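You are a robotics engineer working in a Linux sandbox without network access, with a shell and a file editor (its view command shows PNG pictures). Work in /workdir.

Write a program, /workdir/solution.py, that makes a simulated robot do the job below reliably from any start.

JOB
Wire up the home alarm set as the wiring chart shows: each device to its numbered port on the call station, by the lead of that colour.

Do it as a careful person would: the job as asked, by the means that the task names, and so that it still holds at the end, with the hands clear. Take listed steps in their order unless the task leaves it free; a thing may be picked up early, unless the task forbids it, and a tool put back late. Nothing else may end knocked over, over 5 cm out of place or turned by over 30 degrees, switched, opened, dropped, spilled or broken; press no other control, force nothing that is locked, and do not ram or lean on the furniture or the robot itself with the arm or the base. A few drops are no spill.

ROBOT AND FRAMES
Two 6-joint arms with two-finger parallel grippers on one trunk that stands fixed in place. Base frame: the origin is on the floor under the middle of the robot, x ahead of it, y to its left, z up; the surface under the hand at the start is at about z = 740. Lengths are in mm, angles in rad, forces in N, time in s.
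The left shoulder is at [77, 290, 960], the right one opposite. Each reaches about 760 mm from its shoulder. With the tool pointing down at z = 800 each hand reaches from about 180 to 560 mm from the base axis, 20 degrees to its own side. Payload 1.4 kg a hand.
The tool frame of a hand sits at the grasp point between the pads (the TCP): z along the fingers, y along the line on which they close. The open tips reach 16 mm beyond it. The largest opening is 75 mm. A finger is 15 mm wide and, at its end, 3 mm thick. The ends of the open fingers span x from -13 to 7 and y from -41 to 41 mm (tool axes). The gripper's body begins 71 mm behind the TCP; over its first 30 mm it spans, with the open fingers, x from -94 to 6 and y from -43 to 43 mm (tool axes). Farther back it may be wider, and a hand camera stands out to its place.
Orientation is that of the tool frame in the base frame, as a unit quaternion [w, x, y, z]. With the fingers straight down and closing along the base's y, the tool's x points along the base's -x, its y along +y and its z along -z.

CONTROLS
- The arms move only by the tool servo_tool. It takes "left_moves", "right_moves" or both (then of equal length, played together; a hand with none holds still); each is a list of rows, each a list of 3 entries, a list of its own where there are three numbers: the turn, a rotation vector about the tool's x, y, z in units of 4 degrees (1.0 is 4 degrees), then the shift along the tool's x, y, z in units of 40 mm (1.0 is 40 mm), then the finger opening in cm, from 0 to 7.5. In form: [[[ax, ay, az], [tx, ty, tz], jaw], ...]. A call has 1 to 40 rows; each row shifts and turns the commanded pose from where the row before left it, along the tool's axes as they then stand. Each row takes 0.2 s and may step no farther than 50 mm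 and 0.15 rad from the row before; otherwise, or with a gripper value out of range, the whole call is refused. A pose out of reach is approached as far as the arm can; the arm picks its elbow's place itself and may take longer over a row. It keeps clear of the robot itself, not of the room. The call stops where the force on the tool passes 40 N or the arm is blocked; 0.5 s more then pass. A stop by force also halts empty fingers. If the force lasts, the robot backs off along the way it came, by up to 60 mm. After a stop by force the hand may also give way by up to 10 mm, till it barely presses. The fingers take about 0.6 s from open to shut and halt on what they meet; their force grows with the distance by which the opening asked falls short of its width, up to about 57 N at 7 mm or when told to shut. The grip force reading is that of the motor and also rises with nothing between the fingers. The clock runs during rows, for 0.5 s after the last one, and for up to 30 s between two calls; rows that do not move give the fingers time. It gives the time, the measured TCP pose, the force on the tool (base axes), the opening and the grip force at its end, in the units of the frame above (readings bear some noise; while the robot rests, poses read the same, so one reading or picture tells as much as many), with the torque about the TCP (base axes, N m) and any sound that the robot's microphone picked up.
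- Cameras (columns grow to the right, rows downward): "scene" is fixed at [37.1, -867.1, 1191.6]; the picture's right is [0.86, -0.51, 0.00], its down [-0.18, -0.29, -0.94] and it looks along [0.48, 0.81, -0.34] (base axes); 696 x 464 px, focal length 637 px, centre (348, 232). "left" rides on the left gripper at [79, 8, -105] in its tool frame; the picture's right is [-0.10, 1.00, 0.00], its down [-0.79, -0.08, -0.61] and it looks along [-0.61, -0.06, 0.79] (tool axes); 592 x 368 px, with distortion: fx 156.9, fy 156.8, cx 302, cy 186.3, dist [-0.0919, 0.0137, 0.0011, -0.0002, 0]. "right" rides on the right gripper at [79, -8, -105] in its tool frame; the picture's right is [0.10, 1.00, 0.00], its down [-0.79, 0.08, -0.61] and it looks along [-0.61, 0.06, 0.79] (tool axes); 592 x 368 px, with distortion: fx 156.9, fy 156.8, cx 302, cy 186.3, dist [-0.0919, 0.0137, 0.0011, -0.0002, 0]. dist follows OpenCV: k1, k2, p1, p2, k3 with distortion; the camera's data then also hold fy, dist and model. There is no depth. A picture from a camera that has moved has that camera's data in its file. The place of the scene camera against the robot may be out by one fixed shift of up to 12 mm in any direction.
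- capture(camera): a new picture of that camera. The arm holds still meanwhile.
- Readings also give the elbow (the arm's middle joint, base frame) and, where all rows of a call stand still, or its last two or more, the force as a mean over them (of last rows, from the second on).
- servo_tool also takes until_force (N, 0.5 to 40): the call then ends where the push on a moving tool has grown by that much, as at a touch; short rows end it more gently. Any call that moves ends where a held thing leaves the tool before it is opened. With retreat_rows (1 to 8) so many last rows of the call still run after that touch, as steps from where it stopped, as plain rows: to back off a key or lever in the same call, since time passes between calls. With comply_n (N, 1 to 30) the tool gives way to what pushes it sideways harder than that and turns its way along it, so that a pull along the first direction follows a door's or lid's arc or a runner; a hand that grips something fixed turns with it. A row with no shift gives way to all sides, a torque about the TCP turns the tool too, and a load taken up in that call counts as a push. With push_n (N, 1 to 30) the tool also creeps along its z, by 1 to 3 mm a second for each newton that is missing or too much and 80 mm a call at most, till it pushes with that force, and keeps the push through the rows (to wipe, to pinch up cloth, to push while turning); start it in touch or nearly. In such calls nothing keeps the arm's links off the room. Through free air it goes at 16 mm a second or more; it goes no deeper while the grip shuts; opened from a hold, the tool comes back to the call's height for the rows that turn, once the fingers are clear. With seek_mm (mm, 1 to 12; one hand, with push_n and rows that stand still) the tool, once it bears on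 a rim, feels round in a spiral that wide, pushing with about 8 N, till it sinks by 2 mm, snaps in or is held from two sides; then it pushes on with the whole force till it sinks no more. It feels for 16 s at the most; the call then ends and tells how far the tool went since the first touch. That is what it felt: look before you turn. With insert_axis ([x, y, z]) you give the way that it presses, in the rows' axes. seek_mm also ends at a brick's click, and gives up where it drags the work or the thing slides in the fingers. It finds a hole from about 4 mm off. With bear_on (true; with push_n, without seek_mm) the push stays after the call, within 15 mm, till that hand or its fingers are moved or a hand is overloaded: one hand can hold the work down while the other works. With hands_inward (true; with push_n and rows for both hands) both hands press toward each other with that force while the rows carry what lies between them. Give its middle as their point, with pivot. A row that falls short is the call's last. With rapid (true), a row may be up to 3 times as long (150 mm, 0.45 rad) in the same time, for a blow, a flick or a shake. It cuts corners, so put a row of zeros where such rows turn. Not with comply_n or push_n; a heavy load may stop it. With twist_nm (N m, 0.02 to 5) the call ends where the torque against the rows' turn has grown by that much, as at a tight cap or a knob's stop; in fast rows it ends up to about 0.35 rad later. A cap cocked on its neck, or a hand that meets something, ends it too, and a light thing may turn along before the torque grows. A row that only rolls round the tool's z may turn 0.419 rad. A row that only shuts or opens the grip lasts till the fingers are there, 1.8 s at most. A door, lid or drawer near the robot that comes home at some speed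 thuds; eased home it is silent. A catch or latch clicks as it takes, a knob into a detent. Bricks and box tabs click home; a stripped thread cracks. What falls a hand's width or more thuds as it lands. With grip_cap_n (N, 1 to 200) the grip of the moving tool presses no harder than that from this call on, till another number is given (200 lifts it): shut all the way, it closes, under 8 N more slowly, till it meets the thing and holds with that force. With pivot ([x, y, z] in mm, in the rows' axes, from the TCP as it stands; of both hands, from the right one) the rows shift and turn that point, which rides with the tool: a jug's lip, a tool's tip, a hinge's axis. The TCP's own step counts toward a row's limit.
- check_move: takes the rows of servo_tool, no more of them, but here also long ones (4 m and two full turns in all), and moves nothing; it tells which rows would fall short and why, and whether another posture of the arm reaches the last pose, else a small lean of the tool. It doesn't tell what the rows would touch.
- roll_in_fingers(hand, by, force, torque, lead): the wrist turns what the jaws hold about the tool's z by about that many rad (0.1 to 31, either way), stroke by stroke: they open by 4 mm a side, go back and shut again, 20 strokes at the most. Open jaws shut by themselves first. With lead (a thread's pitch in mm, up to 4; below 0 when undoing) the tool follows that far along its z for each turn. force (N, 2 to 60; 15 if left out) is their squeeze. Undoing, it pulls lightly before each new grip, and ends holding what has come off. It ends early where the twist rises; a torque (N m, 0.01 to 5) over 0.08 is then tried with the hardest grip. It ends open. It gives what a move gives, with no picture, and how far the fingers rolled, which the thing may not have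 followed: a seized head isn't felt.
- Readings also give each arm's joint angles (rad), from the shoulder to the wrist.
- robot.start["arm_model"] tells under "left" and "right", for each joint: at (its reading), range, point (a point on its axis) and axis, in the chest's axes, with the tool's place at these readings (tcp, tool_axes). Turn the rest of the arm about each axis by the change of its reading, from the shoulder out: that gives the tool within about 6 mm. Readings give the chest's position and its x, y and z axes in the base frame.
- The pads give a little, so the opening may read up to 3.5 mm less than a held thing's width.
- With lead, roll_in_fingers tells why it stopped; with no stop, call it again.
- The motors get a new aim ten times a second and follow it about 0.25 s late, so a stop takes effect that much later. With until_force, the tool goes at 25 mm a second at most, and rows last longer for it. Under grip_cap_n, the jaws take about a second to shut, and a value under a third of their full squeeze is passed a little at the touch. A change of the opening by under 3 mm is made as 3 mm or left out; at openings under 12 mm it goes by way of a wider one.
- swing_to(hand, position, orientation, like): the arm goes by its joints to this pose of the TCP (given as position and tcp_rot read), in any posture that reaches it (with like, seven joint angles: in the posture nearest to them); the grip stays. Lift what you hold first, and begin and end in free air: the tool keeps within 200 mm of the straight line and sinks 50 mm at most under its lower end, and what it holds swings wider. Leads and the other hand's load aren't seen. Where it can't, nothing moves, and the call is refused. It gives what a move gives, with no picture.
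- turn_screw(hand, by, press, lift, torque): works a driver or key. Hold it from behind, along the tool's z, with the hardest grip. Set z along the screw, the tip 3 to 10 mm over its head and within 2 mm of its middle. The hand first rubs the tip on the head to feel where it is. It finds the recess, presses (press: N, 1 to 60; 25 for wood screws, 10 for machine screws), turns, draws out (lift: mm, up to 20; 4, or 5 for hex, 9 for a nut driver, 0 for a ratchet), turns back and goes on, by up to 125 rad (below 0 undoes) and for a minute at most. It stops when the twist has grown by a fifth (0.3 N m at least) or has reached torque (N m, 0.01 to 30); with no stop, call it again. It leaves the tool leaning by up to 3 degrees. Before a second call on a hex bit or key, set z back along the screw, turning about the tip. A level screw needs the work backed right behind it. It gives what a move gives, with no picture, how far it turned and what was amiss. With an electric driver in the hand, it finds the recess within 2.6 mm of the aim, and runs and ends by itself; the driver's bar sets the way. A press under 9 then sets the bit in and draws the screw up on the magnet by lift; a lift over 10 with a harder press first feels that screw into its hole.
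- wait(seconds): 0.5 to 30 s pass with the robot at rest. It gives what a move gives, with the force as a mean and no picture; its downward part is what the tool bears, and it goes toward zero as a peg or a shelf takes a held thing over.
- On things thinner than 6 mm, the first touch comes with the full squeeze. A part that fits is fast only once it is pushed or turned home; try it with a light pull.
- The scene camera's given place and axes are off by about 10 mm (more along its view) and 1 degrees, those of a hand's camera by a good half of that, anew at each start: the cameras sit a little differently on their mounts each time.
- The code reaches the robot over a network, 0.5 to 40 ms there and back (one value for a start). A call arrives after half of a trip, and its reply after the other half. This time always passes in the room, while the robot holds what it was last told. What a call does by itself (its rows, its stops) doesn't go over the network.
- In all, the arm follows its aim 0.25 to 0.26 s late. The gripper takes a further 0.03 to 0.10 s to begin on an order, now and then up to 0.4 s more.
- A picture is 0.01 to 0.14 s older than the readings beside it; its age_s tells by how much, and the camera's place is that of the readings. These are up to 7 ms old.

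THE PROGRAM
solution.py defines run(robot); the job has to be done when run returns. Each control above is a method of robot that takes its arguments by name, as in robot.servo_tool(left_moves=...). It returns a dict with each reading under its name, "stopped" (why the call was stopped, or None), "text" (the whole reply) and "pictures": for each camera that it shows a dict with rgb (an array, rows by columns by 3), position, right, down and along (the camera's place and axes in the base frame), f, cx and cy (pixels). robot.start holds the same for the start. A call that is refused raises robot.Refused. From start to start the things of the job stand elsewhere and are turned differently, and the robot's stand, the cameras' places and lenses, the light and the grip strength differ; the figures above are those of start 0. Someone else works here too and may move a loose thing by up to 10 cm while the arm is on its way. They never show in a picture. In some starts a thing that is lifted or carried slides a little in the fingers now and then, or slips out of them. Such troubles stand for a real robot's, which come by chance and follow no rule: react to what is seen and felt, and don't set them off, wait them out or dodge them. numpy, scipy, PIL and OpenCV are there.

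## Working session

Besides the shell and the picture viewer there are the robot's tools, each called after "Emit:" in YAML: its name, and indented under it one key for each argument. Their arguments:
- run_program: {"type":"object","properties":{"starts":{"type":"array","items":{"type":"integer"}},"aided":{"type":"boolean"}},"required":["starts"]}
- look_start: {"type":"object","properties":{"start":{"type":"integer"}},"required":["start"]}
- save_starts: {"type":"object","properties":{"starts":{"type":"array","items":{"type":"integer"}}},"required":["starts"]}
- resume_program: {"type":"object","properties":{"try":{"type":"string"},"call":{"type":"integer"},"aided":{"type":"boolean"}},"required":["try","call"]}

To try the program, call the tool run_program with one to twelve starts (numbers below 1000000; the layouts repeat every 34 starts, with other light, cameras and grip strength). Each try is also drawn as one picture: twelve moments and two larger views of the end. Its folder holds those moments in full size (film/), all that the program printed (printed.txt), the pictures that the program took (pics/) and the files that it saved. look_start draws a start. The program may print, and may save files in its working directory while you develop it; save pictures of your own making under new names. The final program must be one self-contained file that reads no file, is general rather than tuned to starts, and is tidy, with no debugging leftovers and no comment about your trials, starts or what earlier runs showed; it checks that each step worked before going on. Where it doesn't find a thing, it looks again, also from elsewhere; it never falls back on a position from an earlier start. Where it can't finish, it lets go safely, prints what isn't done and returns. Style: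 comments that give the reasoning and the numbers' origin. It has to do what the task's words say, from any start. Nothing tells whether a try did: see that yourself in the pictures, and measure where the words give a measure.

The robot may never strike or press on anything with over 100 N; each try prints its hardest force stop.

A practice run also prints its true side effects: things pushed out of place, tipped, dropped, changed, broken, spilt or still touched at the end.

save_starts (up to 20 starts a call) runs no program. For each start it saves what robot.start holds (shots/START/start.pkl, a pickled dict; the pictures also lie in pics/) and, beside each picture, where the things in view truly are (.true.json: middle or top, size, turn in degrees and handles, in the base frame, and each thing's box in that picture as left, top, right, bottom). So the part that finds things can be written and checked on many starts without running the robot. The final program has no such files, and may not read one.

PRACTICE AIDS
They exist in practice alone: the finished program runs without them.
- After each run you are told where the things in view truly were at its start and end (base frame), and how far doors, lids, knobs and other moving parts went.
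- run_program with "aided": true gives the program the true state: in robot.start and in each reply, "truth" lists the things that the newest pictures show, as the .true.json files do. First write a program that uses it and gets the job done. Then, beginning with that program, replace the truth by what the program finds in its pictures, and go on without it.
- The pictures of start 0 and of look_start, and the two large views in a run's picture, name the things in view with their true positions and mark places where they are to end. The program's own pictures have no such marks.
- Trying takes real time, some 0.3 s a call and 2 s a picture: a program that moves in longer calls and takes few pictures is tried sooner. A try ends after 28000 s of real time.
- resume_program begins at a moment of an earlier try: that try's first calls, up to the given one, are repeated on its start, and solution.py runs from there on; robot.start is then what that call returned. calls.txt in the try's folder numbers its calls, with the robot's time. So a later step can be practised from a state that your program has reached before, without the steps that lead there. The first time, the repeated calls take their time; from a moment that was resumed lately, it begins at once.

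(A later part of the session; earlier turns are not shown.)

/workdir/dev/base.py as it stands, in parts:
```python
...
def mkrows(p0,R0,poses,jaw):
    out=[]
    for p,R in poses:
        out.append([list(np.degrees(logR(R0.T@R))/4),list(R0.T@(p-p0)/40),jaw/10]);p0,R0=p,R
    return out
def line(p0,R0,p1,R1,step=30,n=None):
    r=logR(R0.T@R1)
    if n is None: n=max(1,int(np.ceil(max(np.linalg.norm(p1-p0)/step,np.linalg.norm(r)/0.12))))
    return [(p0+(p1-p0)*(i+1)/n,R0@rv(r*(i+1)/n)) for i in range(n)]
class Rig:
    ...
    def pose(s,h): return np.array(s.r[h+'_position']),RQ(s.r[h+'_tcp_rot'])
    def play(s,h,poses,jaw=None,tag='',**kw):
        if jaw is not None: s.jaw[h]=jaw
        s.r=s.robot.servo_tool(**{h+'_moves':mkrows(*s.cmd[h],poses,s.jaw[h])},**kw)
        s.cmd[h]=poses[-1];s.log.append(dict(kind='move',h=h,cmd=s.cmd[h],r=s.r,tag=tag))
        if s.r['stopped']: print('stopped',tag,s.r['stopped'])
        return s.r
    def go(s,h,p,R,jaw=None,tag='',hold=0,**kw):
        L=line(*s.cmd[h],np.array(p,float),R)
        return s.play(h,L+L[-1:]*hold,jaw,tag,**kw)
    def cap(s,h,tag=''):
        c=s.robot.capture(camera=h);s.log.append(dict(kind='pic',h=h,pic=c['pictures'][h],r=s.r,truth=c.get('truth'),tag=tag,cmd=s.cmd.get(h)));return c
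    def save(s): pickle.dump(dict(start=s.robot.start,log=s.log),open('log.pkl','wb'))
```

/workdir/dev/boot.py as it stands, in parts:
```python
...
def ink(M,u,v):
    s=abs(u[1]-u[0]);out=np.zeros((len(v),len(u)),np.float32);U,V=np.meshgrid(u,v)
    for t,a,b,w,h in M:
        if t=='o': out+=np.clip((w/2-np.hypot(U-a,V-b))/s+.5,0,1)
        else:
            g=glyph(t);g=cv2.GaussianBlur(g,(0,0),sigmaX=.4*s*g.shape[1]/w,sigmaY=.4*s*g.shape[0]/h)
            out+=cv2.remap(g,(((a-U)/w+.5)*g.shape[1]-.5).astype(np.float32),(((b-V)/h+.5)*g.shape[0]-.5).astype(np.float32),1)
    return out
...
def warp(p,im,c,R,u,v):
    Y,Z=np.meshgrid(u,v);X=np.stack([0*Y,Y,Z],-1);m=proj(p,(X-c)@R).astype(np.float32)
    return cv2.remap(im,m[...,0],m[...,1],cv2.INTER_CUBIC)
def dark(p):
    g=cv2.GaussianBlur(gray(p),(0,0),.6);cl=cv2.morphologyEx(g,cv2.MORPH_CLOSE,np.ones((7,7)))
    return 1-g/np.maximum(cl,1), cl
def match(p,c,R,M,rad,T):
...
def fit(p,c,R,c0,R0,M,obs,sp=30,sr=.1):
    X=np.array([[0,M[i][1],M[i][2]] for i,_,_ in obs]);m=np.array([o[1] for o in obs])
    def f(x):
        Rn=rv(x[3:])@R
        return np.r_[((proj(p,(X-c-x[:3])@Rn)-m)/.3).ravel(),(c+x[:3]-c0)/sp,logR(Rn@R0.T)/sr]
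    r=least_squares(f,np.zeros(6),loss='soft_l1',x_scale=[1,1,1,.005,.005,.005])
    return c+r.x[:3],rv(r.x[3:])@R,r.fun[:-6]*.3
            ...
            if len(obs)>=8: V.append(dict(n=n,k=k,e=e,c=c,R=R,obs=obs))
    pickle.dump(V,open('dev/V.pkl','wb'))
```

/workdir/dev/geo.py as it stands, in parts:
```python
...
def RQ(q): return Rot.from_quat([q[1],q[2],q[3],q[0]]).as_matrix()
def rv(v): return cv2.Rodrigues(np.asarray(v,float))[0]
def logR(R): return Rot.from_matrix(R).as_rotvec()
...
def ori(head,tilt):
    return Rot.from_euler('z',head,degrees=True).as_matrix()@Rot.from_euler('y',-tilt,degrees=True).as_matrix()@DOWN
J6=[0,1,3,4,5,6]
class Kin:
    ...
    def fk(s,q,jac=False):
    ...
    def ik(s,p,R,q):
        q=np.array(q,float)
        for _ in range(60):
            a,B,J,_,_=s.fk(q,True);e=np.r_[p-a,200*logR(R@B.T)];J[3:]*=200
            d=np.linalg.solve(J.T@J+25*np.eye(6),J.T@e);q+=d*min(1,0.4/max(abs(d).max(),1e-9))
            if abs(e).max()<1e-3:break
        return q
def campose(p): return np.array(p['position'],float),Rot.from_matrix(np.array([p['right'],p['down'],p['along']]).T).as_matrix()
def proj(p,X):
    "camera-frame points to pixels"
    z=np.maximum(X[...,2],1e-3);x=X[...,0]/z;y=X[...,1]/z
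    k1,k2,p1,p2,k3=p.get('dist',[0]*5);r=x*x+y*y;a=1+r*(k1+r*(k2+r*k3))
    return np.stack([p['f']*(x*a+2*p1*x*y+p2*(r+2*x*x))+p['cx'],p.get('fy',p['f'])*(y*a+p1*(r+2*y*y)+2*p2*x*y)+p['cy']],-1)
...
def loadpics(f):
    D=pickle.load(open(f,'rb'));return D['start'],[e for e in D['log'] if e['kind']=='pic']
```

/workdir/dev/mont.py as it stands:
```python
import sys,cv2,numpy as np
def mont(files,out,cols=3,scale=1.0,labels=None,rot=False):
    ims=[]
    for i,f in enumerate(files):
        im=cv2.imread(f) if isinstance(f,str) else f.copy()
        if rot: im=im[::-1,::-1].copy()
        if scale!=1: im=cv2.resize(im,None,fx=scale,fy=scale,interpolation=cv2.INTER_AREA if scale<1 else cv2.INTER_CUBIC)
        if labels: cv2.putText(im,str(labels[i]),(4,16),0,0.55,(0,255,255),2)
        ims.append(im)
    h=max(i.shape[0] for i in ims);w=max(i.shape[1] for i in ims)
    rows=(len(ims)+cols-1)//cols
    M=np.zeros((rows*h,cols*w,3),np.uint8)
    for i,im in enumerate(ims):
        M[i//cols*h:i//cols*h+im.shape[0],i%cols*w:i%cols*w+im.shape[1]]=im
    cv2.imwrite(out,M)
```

```bash
cd /workdir; cat > dev/ba.py <<'E'
import sys;sys.path.insert(0,'dev')
from boot import *
from scipy.optimize import minimize
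V=[v for v in pickle.load(open('dev/V.pkl','rb')) if len(v['obs'])>=12]
print(len(V),{n:sum(v['n']==n for v in V) for n in (0,6,13)})
M=[list(m) for m in M]
def ba(V,M,free3=False):
    X=np.array([[0,m[1],m[2]] for m in M],float);N=len(X)
    for it in range(8):
        H=np.zeros((3*N,3*N));b=np.zeros(3*N);S=[];rs=[]
        for v in V:
            I=[o[0] for o in v['obs']];m=np.array([o[1] for o in v['obs']]);p=v['e']['pic']
            f=lambda x,dX=0:(proj(p,(X[I]+dX-v['c']-x[:3])@(rv(x[3:])@v['R']))-m).ravel()
            r=f(np.zeros(6));Jc=np.array([(f(np.eye(6)[i]*1e-5)-r)/1e-5 for i in range(6)]).T
            Jx=np.zeros((len(r),3*N))
            for a in range(3):
                for k,i in enumerate(I): Jx[2*k:2*k+2,3*i+a]=-Jc[2*k:2*k+2,a]
            w=1/np.sqrt(1+(r/.25)**2);r0=r;r=r*w;Jc=Jc*w[:,None];Jx*=w[:,None]
            A=np.linalg.inv(Jc.T@Jc+1e-6*np.eye(6))@Jc.T;Q=Jx-Jc@A@Jx;H+=Q.T@Q;b+=Q.T@(r-Jc@A@r);S.append((A,Jx,r));rs+=list(r0)
        W=np.full((N,3),1e-6);W[:,0]=1e-3 if free3 else 1e4
        W[0]=W[7]=1e4;W[16,0]=1e4
        d=-np.linalg.solve(H+np.diag(W.ravel()),b);X+=d.reshape(-1,3)
        for v,(A,Jx,r) in zip(V,S):
            x=-A@(r+Jx@d);v['c']=v['c']+x[:3];v['R']=rv(x[3:])@v['R']
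    print('rms',np.std(rs),np.median(np.abs(rs)));return X
u=np.arange(290,-290,-.5);vv=np.arange(135,-10,-.5)
for rep in range(3):
    X=ba(V,M)
    for m,x in zip(M,X): m[1],m[2]=x[1],x[2]
    S=0;W=0
    for v in V:
        p=v['e']['pic'];_,cl=dark(p);occ=cv2.dilate((cl<62).astype(np.uint8),np.ones((5,5))).astype(np.float32)
        Y,Z=np.meshgrid(u,vv);d=np.sqrt(v['c'][0]**2+(Y-v['c'][1])**2+(Z-v['c'][2])**2)
        w=(abs(v['c'][0])/d*(150/d)**2)**4*(1-np.clip(warp(p,occ,v['c'],v['R'],u,vv),0,1))*(warp(p,np.ones_like(occ),v['c'],v['R'],u,vv)>.99)
        S=S+w[...,None]*warp(p,p['rgb'].astype(np.float32),v['c'],v['R'],u,vv);W=W+w
    mos=S/(W[...,None]+1e-20);g=mos.mean(2).astype(np.float32)
    for m in M:
        t,a,b,w,h=m
        iu=np.where(abs(u-a)<w/2+5)[0];iv=np.where(abs(vv-b)<h/2+5)[0];G=g[np.ix_(iv,iu)]
        U,Vv=np.meshgrid(u[iu],vv[iv])
        def cost(x):
            T=cv2.GaussianBlur(ink([(t,a+x[0],b+x[1],x[2],x[3])],u[iu],vv[iv]),(0,0),abs(x[4])*2)
            A=np.c_[T.ravel(),np.ones(T.size),U.ravel()-a,Vv.ravel()-b];r=G.ravel()-A@np.linalg.lstsq(A,G.ravel(),rcond=None)[0];return r.std()/G.std()
        x0=np.array([0,0,w,h,1.2]);r=minimize(cost,x0,method='Nelder-Mead',options=dict(initial_simplex=np.vstack([x0,x0+np.eye(5)*.7]),xatol=.02,fatol=1e-4))
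        if t!='o':m[3],m[4]=round(r.x[2],1),round(r.x[3],1)
        if rep==2:print(t,np.round(m[1:],2),np.round(r.x,2),round(r.fun,2))
    T={}
    for v in V: v['obs']=match(v['e']['pic'],v['c'],v['R'],M,3,T)
    V=[v for v in V if len(v['obs'])>9]
pickle.dump((V,M),open('dev/V2.pkl','wb'))
print(ba(V,M,True))
cv2.imwrite('view/m0.png',cv2.resize(np.vstack([mos[:,:,::-1]*1.4,np.repeat(255-255*ink(M,u,vv)[...,None],3,2)]),None,fx=1.6,fy=1.6,interpolation=cv2.INTER_CUBIC))
E
time python3 dev/ba.py
```

```text
45 {0: 13, 6: 25, 13: 7}
rms 0.06978339711346844 0.03835062624325758
rms 0.06647496978011141 0.037387298832101123
rms 0.06616754863382954 0.037094401381580155
o [231.   33.    4.5   4.5] [-0.    0.16  4.92  4.62  1.35] 0.1
o [144.96  33.     4.5    4.5 ] [-0.02  0.16  4.88  4.68  1.39] 0.06
o [62.91 33.    4.5   4.5 ] [-0.05  0.18  4.81  4.77  1.37] 0.07
o [19.86 32.98  4.5   4.5 ] [0.24 0.08 4.51 4.8  1.51] 0.23
o [-23.05  33.     4.5    4.5 ] [-0.02  0.16  4.89  4.72  1.3 ] 0.05
o [-66.01  32.99   4.5    4.5 ] [-0.01  0.13  4.9   4.79  1.26] 0.06
o [-136.22   32.98    4.5     4.5 ] [0.01 0.12 4.77 4.83 1.29] 0.05
o [-221.    33.     4.5    4.5] [0.02 0.08 4.92 4.89 1.14] 0.07
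1 [63.37 52.92  5.   16.7 ] [ 0.06  0.29  5.   16.67  1.49] 0.16
2 [20.06 53.14  8.9  17.  ] [-0.07 -0.03  8.91 17.    1.52] 0.21
3 [-22.54  53.3    8.7   16.9 ] [-0.03  0.13  8.67 16.91  1.49] 0.13
4 [-65.43  53.02  10.7   19.8 ] [-0.01 -0.   10.71 19.75  1.47] 0.23
DOOR [231.09  50.97  39.6    9.5 ] [ 0.04  0.14 39.6   9.51  1.19] 0.26
SMOKE [145.75  50.96  57.9   11.3 ] [ 0.09  0.38 57.87 11.33  1.38] 0.24
GAS [-135.64   50.86   34.1    11.5 ] [-0.02 -0.02 34.11 11.5   1.03] 0.25
HELP [-220.86   50.35   43.6    11.  ] [-0.07  0.65 43.62 10.95  1.21] 0.3
o [231.24  78.48   8.     8.  ] [-0.13  0.02  8.66  8.3   1.27] 0.07
o [-136.35   67.42    8.      8.  ] [ 0.05 -0.    8.48  8.22  1.2 ] 0.05
rms 0.06063183994018381 0.03409088870610333
[[  -0.     231.      33.   ]
 [   0.009  145.106   32.993]
 [   0.013   63.116   32.993]
 [   0.069   20.078   32.95 ]
 [  -0.024  -22.841   33.006]
 [   0.01   -65.816   32.98 ]
 [   0.025 -136.098   32.973]
 [  -0.    -221.      33.   ]
 [   0.276   63.625   52.87 ]
 [   0.306   20.309   53.077]
 [   0.34   -22.316   53.239]
 [   0.278  -65.244   52.975]
 [   0.35   231.276   50.866]
 [   0.31   146.003   50.876]
 [   0.293 -135.563   50.812]
 [   0.333 -220.994   50.296]
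 [  -0.     231.041   78.537]
 [   0.16  -136.138   67.466]][ WARN:0@11.860] global loadsave.cpp:1063 imwrite_ Unsupported depth image for selected encoder is fallbacked to CV_8U.

real	0m12.101s
user	0m10.467s
sys	0m2.591s
```

View /workdir/view/m0.png

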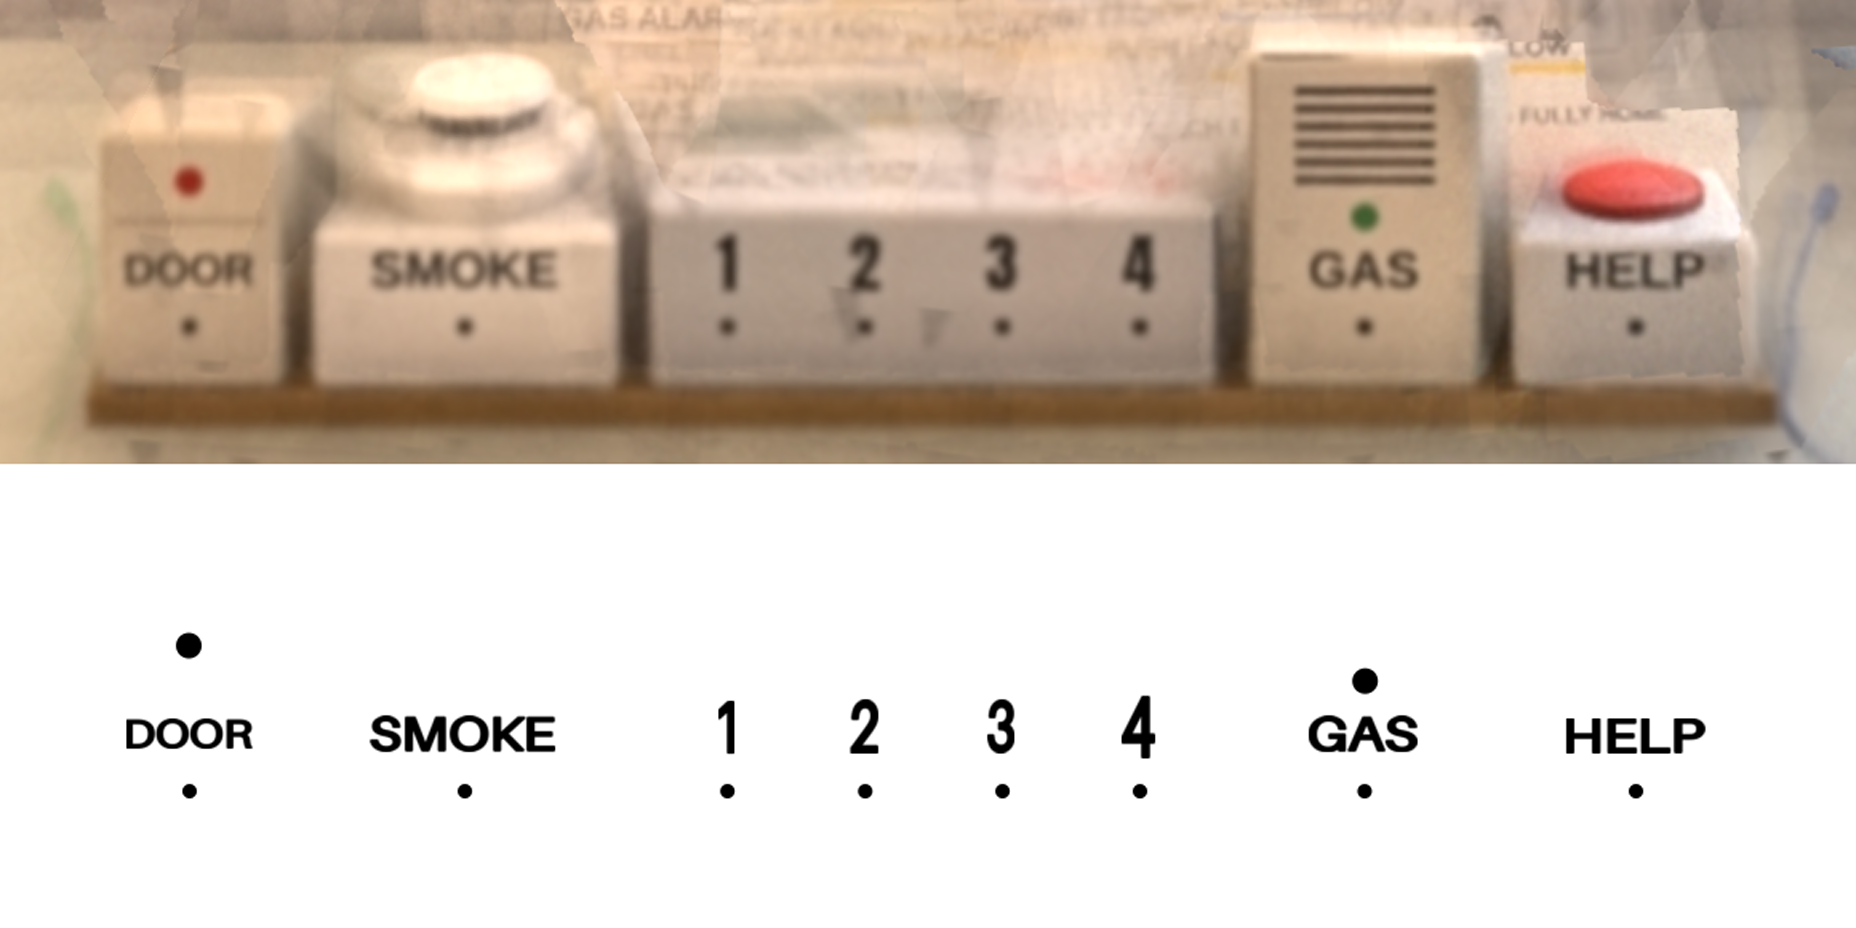

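```bash
cd /workdir; cat > dev/kinfit.py <<'E'
import sys;sys.path.insert(0,'dev')
from boot import *
V,M=pickle.load(open('dev/V2.pkl','rb'))
ALL=[];T={}
def H(c,R):
    A=np.eye(4);A[:3,:3]=R;A[:3,3]=c;return A
for n in (0,6,13):
    s,P=loadpics(f'runs/006_start{n}/log.pkl')
    for h in ('left','right'):
        known=[v for v in V if v['n']==n and v['e']['h']==h]
        for k,e in sorted([(k,e) for k,e in enumerate(P[1:]) if e['h']==h],key=lambda a:min(np.linalg.norm(campose(a[1]['pic'])[0]-campose(v['e']['pic'])[0]) for v in known)):
            p=e['pic'];c0,R0=campose(p)
            for v in sorted(known,key=lambda v:np.linalg.norm(campose(v['e']['pic'])[0]-c0))[:4]:
                c1,R1=campose(v['e']['pic']);G=v['R']@R1.T
                c=v['c']+(c0-c1);R=G@R0;ci,Ri=c,R
                for rad in (12,7,3,3):
                    obs=match(p,c,R,M,rad,T)
                    if len(obs)<5:break
                    c,R,res=fit(p,c,R,ci,Ri,M,obs)
                if len(obs)>=8 and np.std(res)<.2:
                    w=dict(n=n,k=k,e=e,c=c,R=R,obs=obs);ALL.append(w);known.append(w);break
print(len(ALL))
pickle.dump(ALL,open('dev/V3.pkl','wb'))
E
python3 dev/kinfit.py
cat > dev/kinfit2.py <<'E'
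import sys;sys.path.insert(0,'dev')
from boot import *
ALL=pickle.load(open('dev/V3.pkl','rb'))
for n in (0,6,13):
    s,P=loadpics(f'runs/006_start{n}/log.pkl');K={h:Kin(s,h) for h in ('left','right')}
    W=[v for v in ALL if v['n']==n and len(v['obs'])>=10]
    D=[]
    for v in W:
        e=v['e'];h=e['h'];r=e['r'];q=np.array(r[h+'_joint angles'])[J6];p,R=np.array(r[h+'_position']),RQ(r[h+'_tcp_rot'])
        q=K[h].ik(p,R,q);_,_,J,A,Pt=K[h].fk(q,True);c0,R0=campose(e['pic'])
        lag=K[h].ik(*e['cmd'],q)-q
        com=p+R@[-44,0,-110]
        tg=np.cross(A,com-Pt)[:,2]*-1e-2
        D.append((h=='right',c0,R0,R,A,Pt,lag,tg,q,v['c'],v['R']))
    for name,use in dict(mount=[],off=['off'],sag=['off','sag'],lag=['off','sag','lag'],gain=['off','sag','gain'],all=['off','sag','lag','gain']).items():
        def f(x):
            out=[];B=rv([0,0,x[3]])
            for hr,c0,R0,R,A,Pt,lag,tg,q,c,Rc in D:
                y=x[5+30*hr:35+30*hr]
                dq=y[6:12]*('off' in use)+y[12:18]*tg*('sag' in use)+y[18:24]*lag*('lag' in use)+y[24:30]*(q-D[-hr][8])*('gain' in use)
                cp=c0+R@y[:3]+dq@np.cross(A,c0-Pt);Rp=rv(dq@A)@rv(R@y[3:6])@R0
                out.append(np.r_[cp-(B@(c-[0,0,33])*x[4]+x[:3]),np.degrees(logR(Rp@(B@Rc).T))*3])
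            pr=np.tile(np.r_[[5]*3,[.01 if use else .1]*3,[.05]*6,[.02]*6,[1]*6,[.03]*6],2)
            return np.r_[np.ravel(out),x[5:]/pr]
        x=least_squares(f,np.r_[500,0,773,0,1,np.zeros(60)],x_scale='jac').x
        r=f(x)[:-60].reshape(-1,6);print(n,len(W),name,'rms',np.round(r.std(0)/[1,1,1,3,3,3],2),'board',np.round(x[:3],1),round(np.degrees(x[3]),2),round(x[4],4))
        if name in('off','all'):
            for k in (0,1): y=x[5+30*k:35+30*k];print('    mount',np.round(y[:3],1),np.round(np.degrees(y[3:6]),1),'off',np.round(np.degrees(y[6:12]),1),*(['sag',np.round(np.degrees(y[12:18]),2),'lag',np.round(y[18:24],2),'gain',np.round(y[24:],3)] if name=='all' else []))
E
time python3 dev/kinfit2.py
```

```text
110
0 35 mount rms [1.24 0.96 1.25 0.82 0.5  0.18] board [479.6   3.4 777.8] -0.33 1.0178
0 35 off rms [1.03 0.66 1.16 0.26 0.26 0.15] board [489.1   6.7 777.4] 0.26 1.0332
    mount [ 1.7 -1.7  3.1] [ 0.  -1.1  0.1] off [-0.9  0.2 -0.4 -1.7 -0.4 -2.7]
    mount [-6.3  6.2 -4.2] [ 0.5 -1.5 -0. ] off [ 0.5  0.1  0.2 -3.3  1.3  3. ]
0 35 sag rms [0.83 0.72 1.   0.23 0.21 0.16] board [486.1   7.2 782.7] 0.34 1.0302
0 35 lag rms [0.72 0.54 0.99 0.21 0.21 0.1 ] board [485.4   6.5 782.1] 0.22 1.0272
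0 35 gain rms [0.79 0.74 0.95 0.22 0.21 0.16] board [486.    7.  782.8] 0.37 1.0286
0 35 all rms [0.68 0.53 0.91 0.21 0.21 0.1 ] board [485.5   6.3 781.7] 0.26 1.0277
    mount [ 1.4 -1.3  5.4] [-0.2 -0.9  0.1] off [-0.5 -1.3 -0.4 -1.1 -0.3 -2.3] sag [-0.    0.21 -0.07  0.93 -0.05 -0.  ] lag [-0.28 -0.1  -0.06 -0.07 -0.03 -0.12] gain [-0.003  0.029  0.007  0.002  0.     0.001]
    mount [-4.6  6.  -1.8] [ 0.6 -1.1 -0. ] off [ 0.8 -2.5 -0.4 -2.6  1.6  3.2] sag [-0.    0.42  0.23 -0.04 -0.36  0.  ] lag [-0.4   0.    0.05  0.04 -0.15 -0.12] gain [ 0.004  0.005 -0.004 -0.018  0.021  0.   ]
6 31 mount rms [1.12 0.76 1.35 0.61 0.37 0.23] board [480.5   2.5 775.3] -0.17 1.023
6 31 off rms [0.94 0.7  0.99 0.29 0.26 0.18] board [484.9   9.6 773.9] 0.57 1.0309
    mount [ 6.4  0.9 -6.1] [-0.2 -0.6  0.1] off [-0.1 -0.2  0.2 -1.   2.7 -3.1]
    mount [ 3.4  6.3 -7.2] [-0.1 -1.1 -0.2] off [ 0.6  0.4 -0.4 -1.8  0.6 -0.2]
6 31 sag rms [0.92 0.71 0.92 0.24 0.24 0.18] board [483.6   8.4 777.6] 0.47 1.0299
6 31 lag rms [0.81 0.5  0.78 0.24 0.24 0.11] board [483.5   6.9 777.6] 0.39 1.028
6 31 gain rms [0.79 0.72 0.94 0.24 0.21 0.15] board [484.    7.9 778. ] 0.42 1.0294
6 31 all rms [0.67 0.51 0.79 0.24 0.22 0.09] board [483.9   7.3 777.2] 0.38 1.0288
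    mount [ 6.5  1.1 -5.9] [-0.2 -0.4  0.1] off [ 0.3 -0.2 -1.  -0.2  2.9 -2.9] sag [-0.    0.02  0.2  -0.25 -0.13  0.  ] lag [-0.42 -0.12 -0.05 -0.1  -0.15 -0.14] gain [-0.005  0.023  0.008 -0.003  0.004 -0.002]
    mount [ 5.1  4.2 -3.8] [ 0.2 -0.9 -0.1] off [ 0.5 -3.3 -0.9 -0.7  0.6 -0. ] sag [ 0.    0.79 -0.09  0.3  -0.09  0.  ] lag [-0.43 -0.01 -0.08 -0.12  0.04 -0.14] gain [-0.008 -0.005  0.008 -0.009 -0.004 -0.002]
13 29 mount rms [1.18 1.05 2.03 1.17 0.48 0.31] board [527.   56.2 779. ] -0.21 1.0147
13 29 off rms [1.02 0.74 1.42 0.22 0.32 0.16] board [535.6  51.3 780.6] -0.83 1.0263
    mount [2.5 4.7 3.3] [ 0.1 -0.9 -0.2] off [ 0.8 -0.4 -0.  -2.3  2.7 -1.1]
    mount [12.5  2.  -2.8] [ 0.3 -1.1  0. ] off [-0.8 -0.7 -0.2 -0.3 -0.2  2.2]
13 29 sag rms [0.84 0.76 1.37 0.19 0.32 0.17] board [533.1  52.7 783.5] -0.67 1.023
13 29 lag rms [0.7  0.53 1.25 0.2  0.24 0.16] board [533.7  52.9 785.6] -0.57 1.0216
13 29 gain rms [0.83 0.76 1.3  0.21 0.25 0.17] board [529.6  52.6 784.6] -0.72 1.0153
13 29 all rms [0.72 0.52 1.18 0.21 0.21 0.14] board [530.4  51.9 786.4] -0.68 1.0144
    mount [ 2.1  3.2 -0.6] [ 0.2 -0.3 -0.1] off [ 1.  -0.  -0.8 -2.   3.1 -0.7] sag [ 0.   -0.33  0.48 -0.71 -0.32  0.  ] lag [-0.42 -0.08 -0.16 -0.3  -0.19 -0.22] gain [-0.007  0.021 -0.009 -0.008  0.012 -0.006]
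    mount [ 9.1  4.  -6.4] [ 0.2 -0.9 -0. ] off [-0.5 -1.1 -0.5 -0.1 -0.1  2.4] sag [-0.   -0.01  0.18 -0.5  -0.05  0.  ] lag [-0.25 -0.07 -0.02 -0.07  0.02 -0.15] gain [-0.002 -0.005 -0.015 -0.008  0.     0.001]
real	0m18.146s
user	0m24.599s
sys	0m0.124s
```

```bash
cd /workdir; cat > dev/lay.py <<'E'
import sys;sys.path.insert(0,'dev')
from geo import *
s=pickle.load(open('shots/0/start.pkl','rb'))
K={h:Kin(s,h) for h in('left','right')}
def reach(h,p,R):
    k=K[h];q=k.ik(p,R,[0.2,.5,1.7,.3,1.57,0]);P,Q=k.fk(q)
    return np.linalg.norm(P-p)<1 and (q>k.rng[:,0]).all() and (q<k.rng[:,1]).all(),q
for i in range(34):
    T={}
    for j in (i,i+34):
      if j<40:
        for c in ['scene','left','right']:
            for t in json.load(open(f'shots/{j}/pics/000_{c}.true.json'))['things']: T[(t['name'],tuple(t['centre']))]=t
    o=[]
    for (n,c),t in sorted(T.items()):
        if n in('medicine cup','wiring chart','chestnut bar','mist baffle'):o.append(f"{n[:3]}{c[0]:.0f},{c[1]:.0f},{t['yaw']:.0f}")
        if n in('green plug','blue plug'):
            h='left' if c[1]>0 else 'right'
            ok=[th for th in range(0,50,5) if reach(h,np.array(c)+[0,0,8],ori(t['yaw']+90,th))[0]]
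            o.append(f"{n[0]}:{min(ok) if ok else None}")
    print(i,*o)
for x in (400,480,560):
  for y in (300,200,100,0,-50,-100,-200):
    print(x,y,reach('left',np.array([x,y,775.]),ori(0,30)))
print(K['left'].pt,K['left'].p0)
E
python3 dev/lay.py
```

```text
0 b:20 b:25 g:5 wir732,-122,-83
1 b:15 b:20 g:None g:None med420,-440,-90 mis525,-430,-90
2 b:35 b:35 che495,630,-2 g:20 g:20 wir715,-73,-94
3 b:10 b:20 g:35 g:45 med370,-540,-90 mis475,-530,-90
4 b:25 b:35 che495,680,-2 g:30 g:35
5 b:None b:None g:25 g:30 med420,-440,-90 mis525,-430,-90
6 b:15 b:20 g:10 g:15
7 b:10 b:15 g:None g:None med420,-490,-90 mis525,-480,-90
8 b:20 b:25 che495,730,-2 g:40 g:45 med370,-490,-90 mis475,-480,-90
9 b:None b:None che495,580,-2 g:10 g:15 med370,-640,-90 mis475,-630,-90
10 b:30 b:35 g:10 g:20 med370,-490,-90 mis475,-480,-90
11 b:0 b:0 g:0 g:0 wir711,-44,-92
12 b:40 b:45 g:5 g:5 med370,-540,-90 mis475,-530,-90
13 b:0 b:0 g:40 g:40 med420,-490,-90 mis525,-480,-90
14 b:40 b:40 che495,680,-2 wir704,-68,-89
15 b:35 b:45 che495,680,-2 g:20 g:30
16 b:30 b:None g:15 g:20 med370,-590,-90 mis475,-580,-90
17 b:40 b:40 che495,680,-2 g:25 g:25 med370,-540,-90 mis475,-530,-90
18 b:None b:None che495,630,-2 g:40 g:45
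19 che495,680,-2 g:30 g:45 wir728,-114,-82
20 b:5 b:10 che495,580,-2 g:35 g:40
21 b:5 b:10 che495,680,-2 g:40 g:40
22 b:45 b:45 g:35 med370,-640,-90 mis475,-630,-90
23 b:40 b:None g:40 g:45 med420,-490,-90 mis525,-480,-90
24 b:35 b:40 g:None g:None med420,-490,-90 mis525,-480,-90
25 b:25 b:30 che495,680,-2 g:20 g:25 med370,-540,-90 mis475,-530,-90
26 b:0 b:0 che495,630,-2 g:45 g:None med370,-590,-90 wir710,-128,-91
27 b:30 b:35 g:15 g:15 med370,-490,-90 mis475,-480,-90 wir705,124,-90
28 b:40 b:45 che495,680,-2 g:30 g:30
29 b:0 b:0 che495,680,-2 g:5 g:5
30 b:0 b:10 che495,680,-2 g:20
31 b:40 b:40 che495,680,-2 g:45 g:None med370,-540,-90 mis475,-530,-90
32 b:20 b:25 che495,630,-2 g:10 g:10 med370,-590,-90
33 b:15 b:15 g:30 g:30 med370,-440,-90 mis475,-430,-90 wir736,137,-99
400 300 (np.True_, array([ 0.   ,  0.343,  2.406, -0.131,  1.571,  0.   ]))
400 200 (np.True_, array([ 0.327,  0.388,  2.327, -0.074,  1.732,  0.286]))
400 100 (np.True_, array([0.596, 0.514, 2.103, 0.079, 1.855, 0.531]))
400 0 (np.True_, array([0.794, 0.705, 1.749, 0.303, 1.935, 0.722]))
400 -50 (np.True_, array([0.871, 0.828, 1.515, 0.442, 1.963, 0.799]))
400 -100 (np.True_, array([0.935, 0.982, 1.217, 0.612, 1.985, 0.866]))
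400 -200 (np.False_, array([ 1.037,  1.664, -0.142,  1.282,  2.012,  0.957]))
480 300 (np.True_, array([0.   , 0.558, 2.04 , 0.02 , 1.571, 0.   ]))
480 200 (np.True_, array([0.261, 0.596, 1.97 , 0.067, 1.7  , 0.227]))
480 100 (np.True_, array([0.49 , 0.706, 1.76 , 0.204, 1.808, 0.433]))
480 0 (np.True_, array([0.675, 0.895, 1.396, 0.427, 1.889, 0.606]))
480 -50 (np.True_, array([0.751, 1.034, 1.123, 0.585, 1.919, 0.68 ]))
480 -100 (np.True_, array([0.818, 1.254, 0.685, 0.827, 1.944, 0.746]))
480 -200 (np.False_, array([0.927, 1.373, 0.468, 0.943, 1.981, 0.851]))
560 300 (np.True_, array([0.   , 0.793, 1.606, 0.219, 1.571, 0.   ]))
560 200 (np.True_, array([0.216, 0.83 , 1.534, 0.264, 1.678, 0.188]))
560 100 (np.True_, array([0.414, 0.947, 1.305, 0.403, 1.774, 0.364]))
560 0 (np.True_, array([0.583, 1.194, 0.814, 0.684, 1.85 , 0.519]))
560 -50 (np.False_, array([0.655, 1.465, 0.272, 0.952, 1.879, 0.583]))
560 -100 (np.False_, array([0.721, 1.462, 0.286, 0.96 , 1.906, 0.646]))
560 -200 (np.False_, array([0.832, 1.474, 0.287, 0.939, 1.945, 0.743]))
[[  60.1  300.   918.9]
 [  77.4  289.9  959.8]
 [ 131.3  258.5 1216.3]
 [ 348.8  131.7 1231.1]
 [ 383.4  111.5 1157.4]
 [ 349.3  130.8 1121.8]] [305.1 129.2 990.9]
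```

```bash
cd /workdir; cat dev/base.py > solution.py; cat >> solution.py <<'E'
def run(robot):
    g=Rig(robot)
    try: main(g,robot)
    finally: g.save()
def main(g,robot):
    def lag(h,t=''):
        k=g.kin[h];q=g.q(h);p,R=g.pose(h)
        print(t,'t',g.r['time'],'pos',p,'lag',np.round(1000*(k.ik(*g.cmd[h],q)-k.ik(p,R,q))),'cmd-pos',np.round(g.cmd[h][0]-p,1),'F',g.r[h+'_force'],g.r['stopped'])
    def centre(h):
        k=g.kin[h];q0=k.ik(*g.cmd[h],g.q(h));D=np.array([6,20,22,25,20,20])/1000;o=[]
        for a in (3,-3):
            g.go(h,*k.fk(q0+a*D),hold=2);o.append(k.ik(*g.cmd[h],g.q(h))-k.ik(*g.pose(h),g.q(h)))
        print('   centre',np.round(500*(o[0]+o[1])),'half',np.round(500*(o[0]-o[1])))
    g.go('left',[330,-20,880],ori(0,0),0,hold=2);
    g.go('right',[345,-90,900],ori(90,35),75,hold=2);g.cap('right');g.cap('scene')
    g.go('left',[330,-20,880],ori(0,0),12,hold=3);g.cap('right')
    g.go('right',[300,-300,950],ori(0,20),75)
    h='left'
    for jaw in (75,50,30,20,12,0):
        g.go(h,[380,100,860],ori(0,0),jaw,hold=3);g.cap(h);print(jaw,g.r['left_grip_width'],g.r['left_finger_force'])
    g.go(h,[380,100,790],ori(0,35),30,hold=2);lag(h,'above');centre(h)
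    g.go(h,[380,100,780],ori(0,35),30,hold=2);lag(h,'above')
    for z in range(770,735,-4):
        g.go(h,[380,100,z],ori(0,35),hold=1);lag(h,f'z{z}')
    g.cap(h)
    g.go(h,[380,100,800],ori(0,35),hold=2);lag(h,'up');centre(h)
    g.go(h,[380,100,780],ori(0,35),hold=2)
    g.play(h,line(*g.cmd[h],np.array([380,100,730.]),ori(0,35),n=12),until_force=6);lag(h,'until');print(g.r['text'])
    g.cmd[h]=g.pose(h)
    g.go(h,[380,100,800],ori(0,35),hold=2);lag(h,'up');centre(h)
    p=np.array([380,100,800.]);R=ori(0,35);q=Rot.from_matrix(R).as_quat()
    g.r=robot.swing_to(hand=h,position=list(p),orientation=[q[3],q[0],q[1],q[2]]);g.cmd[h]=(p,R);lag(h,'swing');print(g.r['text']);centre(h)
    g.go(h,[380,100,775],ori(0,35),hold=2)
    g.play(h,[g.cmd[h]]*15,push_n=10,insert_axis=list(g.cmd[h][1].T@[0,0,-1]));lag(h,'push');print(g.r['text'])
    g.cmd[h]=g.pose(h)
    g.go(h,[380,100,800],ori(0,35),hold=2);lag(h,'up');centre(h)
    print(robot.check_move(left_moves=mkrows(*g.cmd[h],[(np.array([900,100,800.]),ori(0,35))],30)))
E
```

```text
(no output)
```

Emit:
run_program:
  starts: [13]
  aided: false

```text
start 13: the program ran to its end; ended at 64 s after 50 calls; force stops 0; side effects: none; picture: runs/007_start13/film.png
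truly, at the start (base frame, mm): green lead middle [597.0, 399.0, 743.0]; green plug middle [694.0, 449.0, 746.0], turned -76.0 degrees; green plug middle [706.0, 398.0, 746.0], turned -76.0 degrees; red lead middle [360.0, 330.0, 743.0]; red plug middle [431.0, 413.0, 746.0], turned -54.0 degrees; red plug middle [461.0, 371.0, 746.0], turned -54.0 degrees; yellow lead middle [360.0, -291.0, 743.0]; yellow plug middle [466.0, -268.0, 746.0], turned -91.0 degrees; yellow plug middle [465.0, -319.0, 746.0], turned -91.0 degrees; blue lead middle [439.0, -357.0, 743.0]; blue plug middle [547.0, -342.0, 746.0], turned -96.0 degrees; blue plug middle [541.0, -394.0, 746.0], turned -96.0 degrees; medicine cup middle [420.0, -490.0, 760.0], turned -90.0 degrees; air filter middle [445.0, -590.0, 754.0], turned -90.0 degrees; mist baffle middle [525.0, -480.0, 754.0], turned -90.0 degrees
truly, at the end (base frame, mm): green lead middle [597.0, 399.0, 743.0]; green plug middle [694.0, 449.0, 746.0], turned -76.0 degrees; green plug middle [706.0, 398.0, 746.0], turned -76.0 degrees; red lead middle [360.0, 330.0, 743.0]; red plug middle [431.0, 413.0, 746.0], turned -54.0 degrees; red plug middle [461.0, 371.0, 746.0], turned -54.0 degrees; yellow lead middle [360.0, -291.0, 743.0]; yellow plug middle [466.0, -268.0, 746.0], turned -91.0 degrees; yellow plug middle [465.0, -319.0, 746.0], turned -91.0 degrees; blue lead middle [439.0, -357.0, 743.0]; blue plug middle [547.0, -342.0, 746.0], turned -96.0 degrees; blue plug middle [541.0, -394.0, 746.0], turned -96.0 degrees; medicine cup middle [420.0, -490.0, 760.0], turned -90.0 degrees; mist baffle middle [525.0, -480.0, 754.0], turned -90.0 degrees; air filter middle [445.0, -590.0, 754.0], turned -90.0 degrees; wiring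 chart middle [776.0, -63.0, 873.0], turned -88.0 degrees
4.2 -3.4  7.9] F [-0.4, 1.7, -2.5] None
   centre [ 3. -3. -3. -4.  7.  0.] half [ 6. 14. 12. 21. 11. 11.]
swing t 50.5 pos [391.   92.4 811.5] lag [ 9. 17. 15. 23. 22. 22.] cmd-pos [-11.    7.6 -11.5] F [0.2, 0.5, 1.1] None
time: 50.5
left_position: [391.0, 92.4, 811.5]
left_tcp_rot: [0.316, 0.004, 0.948, -0.02]
left_force: [0.2, 0.5, 1.1]
left_ft_torque: [-0.08, -0.1, -0.09]
left_grip_width: 30.1
left_finger_force: 0.1
left_joint angles: [0.646, 0.354, 0.0, 2.22, 0.003, 1.904, 0.539]
left_elbow: [149.1, 232.8, 1208.0]
right_position: [287.5, -307.6, 953.5]
right_tcp_rot: [0.162, 0.018, 0.987, -0.009]
right_force: [-0.1, -0.6, 0.5]
right_ft_torque: [0.03, -0.03, 0.03]
right_grip_width: 75.1
right_finger_force: 0.1
right_joint angles: [-0.024, -0.305, 0.0, 2.182, 0.939, 1.587, 0.01]
right_elbow: [1.2, -299.0, 1212.0]
chest position: [0.1, 0.1, 960.0]
chest axes: [[1.0, 0.0, 0.0], [0.0, 1.0, 0.0], [0.0, 0.0, 1.0]]
   centre [-0. -4. -4. -1.  2.  0.] half [10. 20. 17. 15. 14. 11.]
push t 59.0 pos [384.1  95.7 749.6] lag [ -2. -98.   5. 103.   2.   6.] cmd-pos [-4.1  4.3 25.4] F [-5.4, 3.1, 15.1] None
time: 59.0
left_position: [384.1, 95.7, 749.6]
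left_tcp_rot: [0.304, 0.003, 0.953, -0.003]
left_force: [-5.4, 3.1, 15.1]
left_mean force: [-2.06, 1.19, 7.76]
left_ft_torque: [-0.19, 0.11, -0.09]
left_grip_width: 29.7
left_finger_force: 0.1
left_joint angles: [0.656, 0.546, 0.0, 2.251, -0.173, 1.925, 0.555]
left_elbow: [184.8, 204.1, 1184.8]
right_position: [287.5, -307.6, 953.5]
right_tcp_rot: [0.162, 0.018, 0.987, -0.009]
right_force: [0.6, 0.5, 0.4]
right_mean force: [0.1, 0.1, -0.02]
right_ft_torque: [0.0, -0.05, 0.0]
right_grip_width: 75.1
right_finger_force: 0.1
right_joint angles: [-0.024, -0.305, 0.0, 2.182, 0.939, 1.587, 0.01]
right_elbow: [1.2, -299.0, 1212.0]
left joints allow a turn about the tool's z of: [2.793, -1.396]
chest position: [-0.2, 0.1, 960.0]
chest axes: [[1.0, 0.0, 0.0003], [0.0, 1.0, 0.0], [-0.0003, 0.0, 1.0]]
up t 60.3 pos [376.7 103.1 780.6] lag [  2. -53. -23.  62.   2.   3.] cmd-pos [ 3.3 -3.1 19.4] F [0.9, 0.6, -1.4] None
   centre [ -1. -39. -33.  51.  -1.  -7.] half [ 6. 10. 19. 17. 15. 10.]
{'stopped': None, 'text': 'left hand would fall short: row 1 (row 1: the arm is stretched; short by 226.0 mm and 0.087 rad; no clear posture reaches the last pose from here)', 'left hand would fall short': 'row 1 (row 1: the arm is stretched; short by 226.0 mm and 0.087 rad; no clear posture reaches the last pose from here)', 'pictures': {}}
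```

```bash
cd /workdir; grep -vE '^(right_|left_|chest|time|left joints)' runs/007_start13/printed.txt | cut -c1-200; python3 -c "
import sys;sys.path.insert(0,'dev')
from geo import *
from mont import *
s,P=loadpics('runs/007_start13/log.pkl')
im=[e['pic']['rgb'][::-1,::-1,::-1] for e in P]
z=lambda a,x0,y0,x1,y1,s:cv2.resize((255*(a[y0:y1,x0:x1]/255)**.6).astype(np.uint8),None,fx=s,fy=s,interpolation=cv2.INTER_CUBIC)
mont([z(im[0],170,60,420,250,3),z(im[2],170,60,420,250,3),z(im[3],200,120,380,230,4.2),z(im[7],200,120,380,230,4.2)],'view/m0.png',2)
"
```

```text
75 74.5 0.0
50 49.5 0.0
30 29.5 0.1
20 19.4 0.0
12 11.5 0.1
0 0.0 41.5
above t 22.5 pos [377.3 102.3 783.3] lag [  8. -21.  11. -19.  19.   8.] cmd-pos [ 2.7 -2.3  6.7] F [4.4, -1.8, -1.8] None
   centre [  0.  -1. -15.   4.   3.   2.] half [ 9. 17. 18.  9. 14. 11.]
above t 27.4 pos [386.3  94.3 789.6] lag [ 4. 20. 10.  5. 15. 10.] cmd-pos [-6.3  5.7 -9.6] F [1.4, 0.0, 1.1] None
z770 t 28.3 pos [381.9  97.3 776.9] lag [  3.  17.  13. -26.  15.   7.] cmd-pos [-1.9  2.7 -6.9] F [1.1, 0.6, 2.6] None
z766 t 29.2 pos [383.2  96.5 773.5] lag [  4.  18.  14. -21.  16.   8.] cmd-pos [-3.2  3.5 -7.5] F [1.2, -1.0, 1.8] None
z762 t 30.1 pos [383.7  96.  770.1] lag [  4.  18.  17. -25.  16.   8.] cmd-pos [-3.7  4.  -8.1] F [0.6, 0.3, 1.8] None
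z758 t 31.1 pos [383.4  96.1 765.6] lag [  4.  18.  15. -22.  16.   8.] cmd-pos [-3.4  3.9 -7.6] F [0.6, -0.1, 2.2] None
z754 t 32.0 pos [383.5  95.9 761.5] lag [  3.  18.  15. -22.  15.   5.] cmd-pos [-3.5  4.1 -7.5] F [1.2, -0.3, 2.4] None
z750 t 32.9 pos [382.8  96.5 757.1] lag [  3.  19.  11. -19.  16.   7.] cmd-pos [-2.8  3.5 -7.1] F [1.3, 0.0, 2.8] None
z746 t 33.8 pos [382.9  96.3 753.6] lag [  1.  20.  11. -20.  12.   5.] cmd-pos [-2.9  3.7 -7.6] F [0.9, -0.5, 1.9] None
z742 t 34.7 pos [382.6  96.6 750.3] lag [  3.  24.   9. -22.  16.   7.] cmd-pos [-2.6  3.4 -8.3] F [0.1, 0.3, 3.5] None
z738 t 35.6 pos [382.7  96.7 750. ] lag [  3.  37.  11. -38.  13.   5.] cmd-pos [ -2.7   3.3 -12. ] F [-1.3, -1.1, 7.8] None
up t 37.1 pos [374.  104.  790.1] lag [  5. -16. -22.  19.  16.  10.] cmd-pos [ 6.  -4.   9.9] F [-0.7, 1.8, -3.0] None
   centre [ 2. -3. -7.  2.  5.  6.] half [ 8. 17. 15. 17. 16. 13.]
stopped  stopped in row 12 (left hand): the force on the tool changed by as much as was asked; the commanded pose now lies on the row's line, as far along as the tool got
until t 45.0 pos [384.2  97.2 750.3] lag [  3.  65.  12. -63.   9.  14.] cmd-pos [ -4.2   2.8 -20.3] F [-1.9, 0.6, 2.6] stopped in row 12 (left hand): the force on the tool changed by as much as was a
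stopped in row 12 (left hand): the force on the tool changed by as much as was asked; the commanded pose now lies on the row's line, as far along as the tool got
up t 46.3 pos [375.8 103.4 792.1] lag [  3. -14. -15.  15.   9.  13.] cmd-pos [ 4.2 -3.4  7.9] F [-0.4, 1.7, -2.5] None
   centre [ 3. -3. -3. -4.  7.  0.] half [ 6. 14. 12. 21. 11. 11.]
swing t 50.5 pos [391.   92.4 811.5] lag [ 9. 17. 15. 23. 22. 22.] cmd-pos [-11.    7.6 -11.5] F [0.2, 0.5, 1.1] None
   centre [-0. -4. -4. -1.  2.  0.] half [10. 20. 17. 15. 14. 11.]
push t 59.0 pos [384.1  95.7 749.6] lag [ -2. -98.   5. 103.   2.   6.] cmd-pos [-4.1  4.3 25.4] F [-5.4, 3.1, 15.1] None
up t 60.3 pos [376.7 103.1 780.6] lag [  2. -53. -23.  62.   2.   3.] cmd-pos [ 3.3 -3.1 19.4] F [0.9, 0.6, -1.4] None
   centre [ -1. -39. -33.  51.  -1.  -7.] half [ 6. 10. 19. 17. 15. 10.]
{'stopped': None, 'text': 'left hand would fall short: row 1 (row 1: the arm is stretched; short by 226.0 mm and 0.087 rad; no clear posture reaches the last pose from here)', 'left hand would fall sh
```

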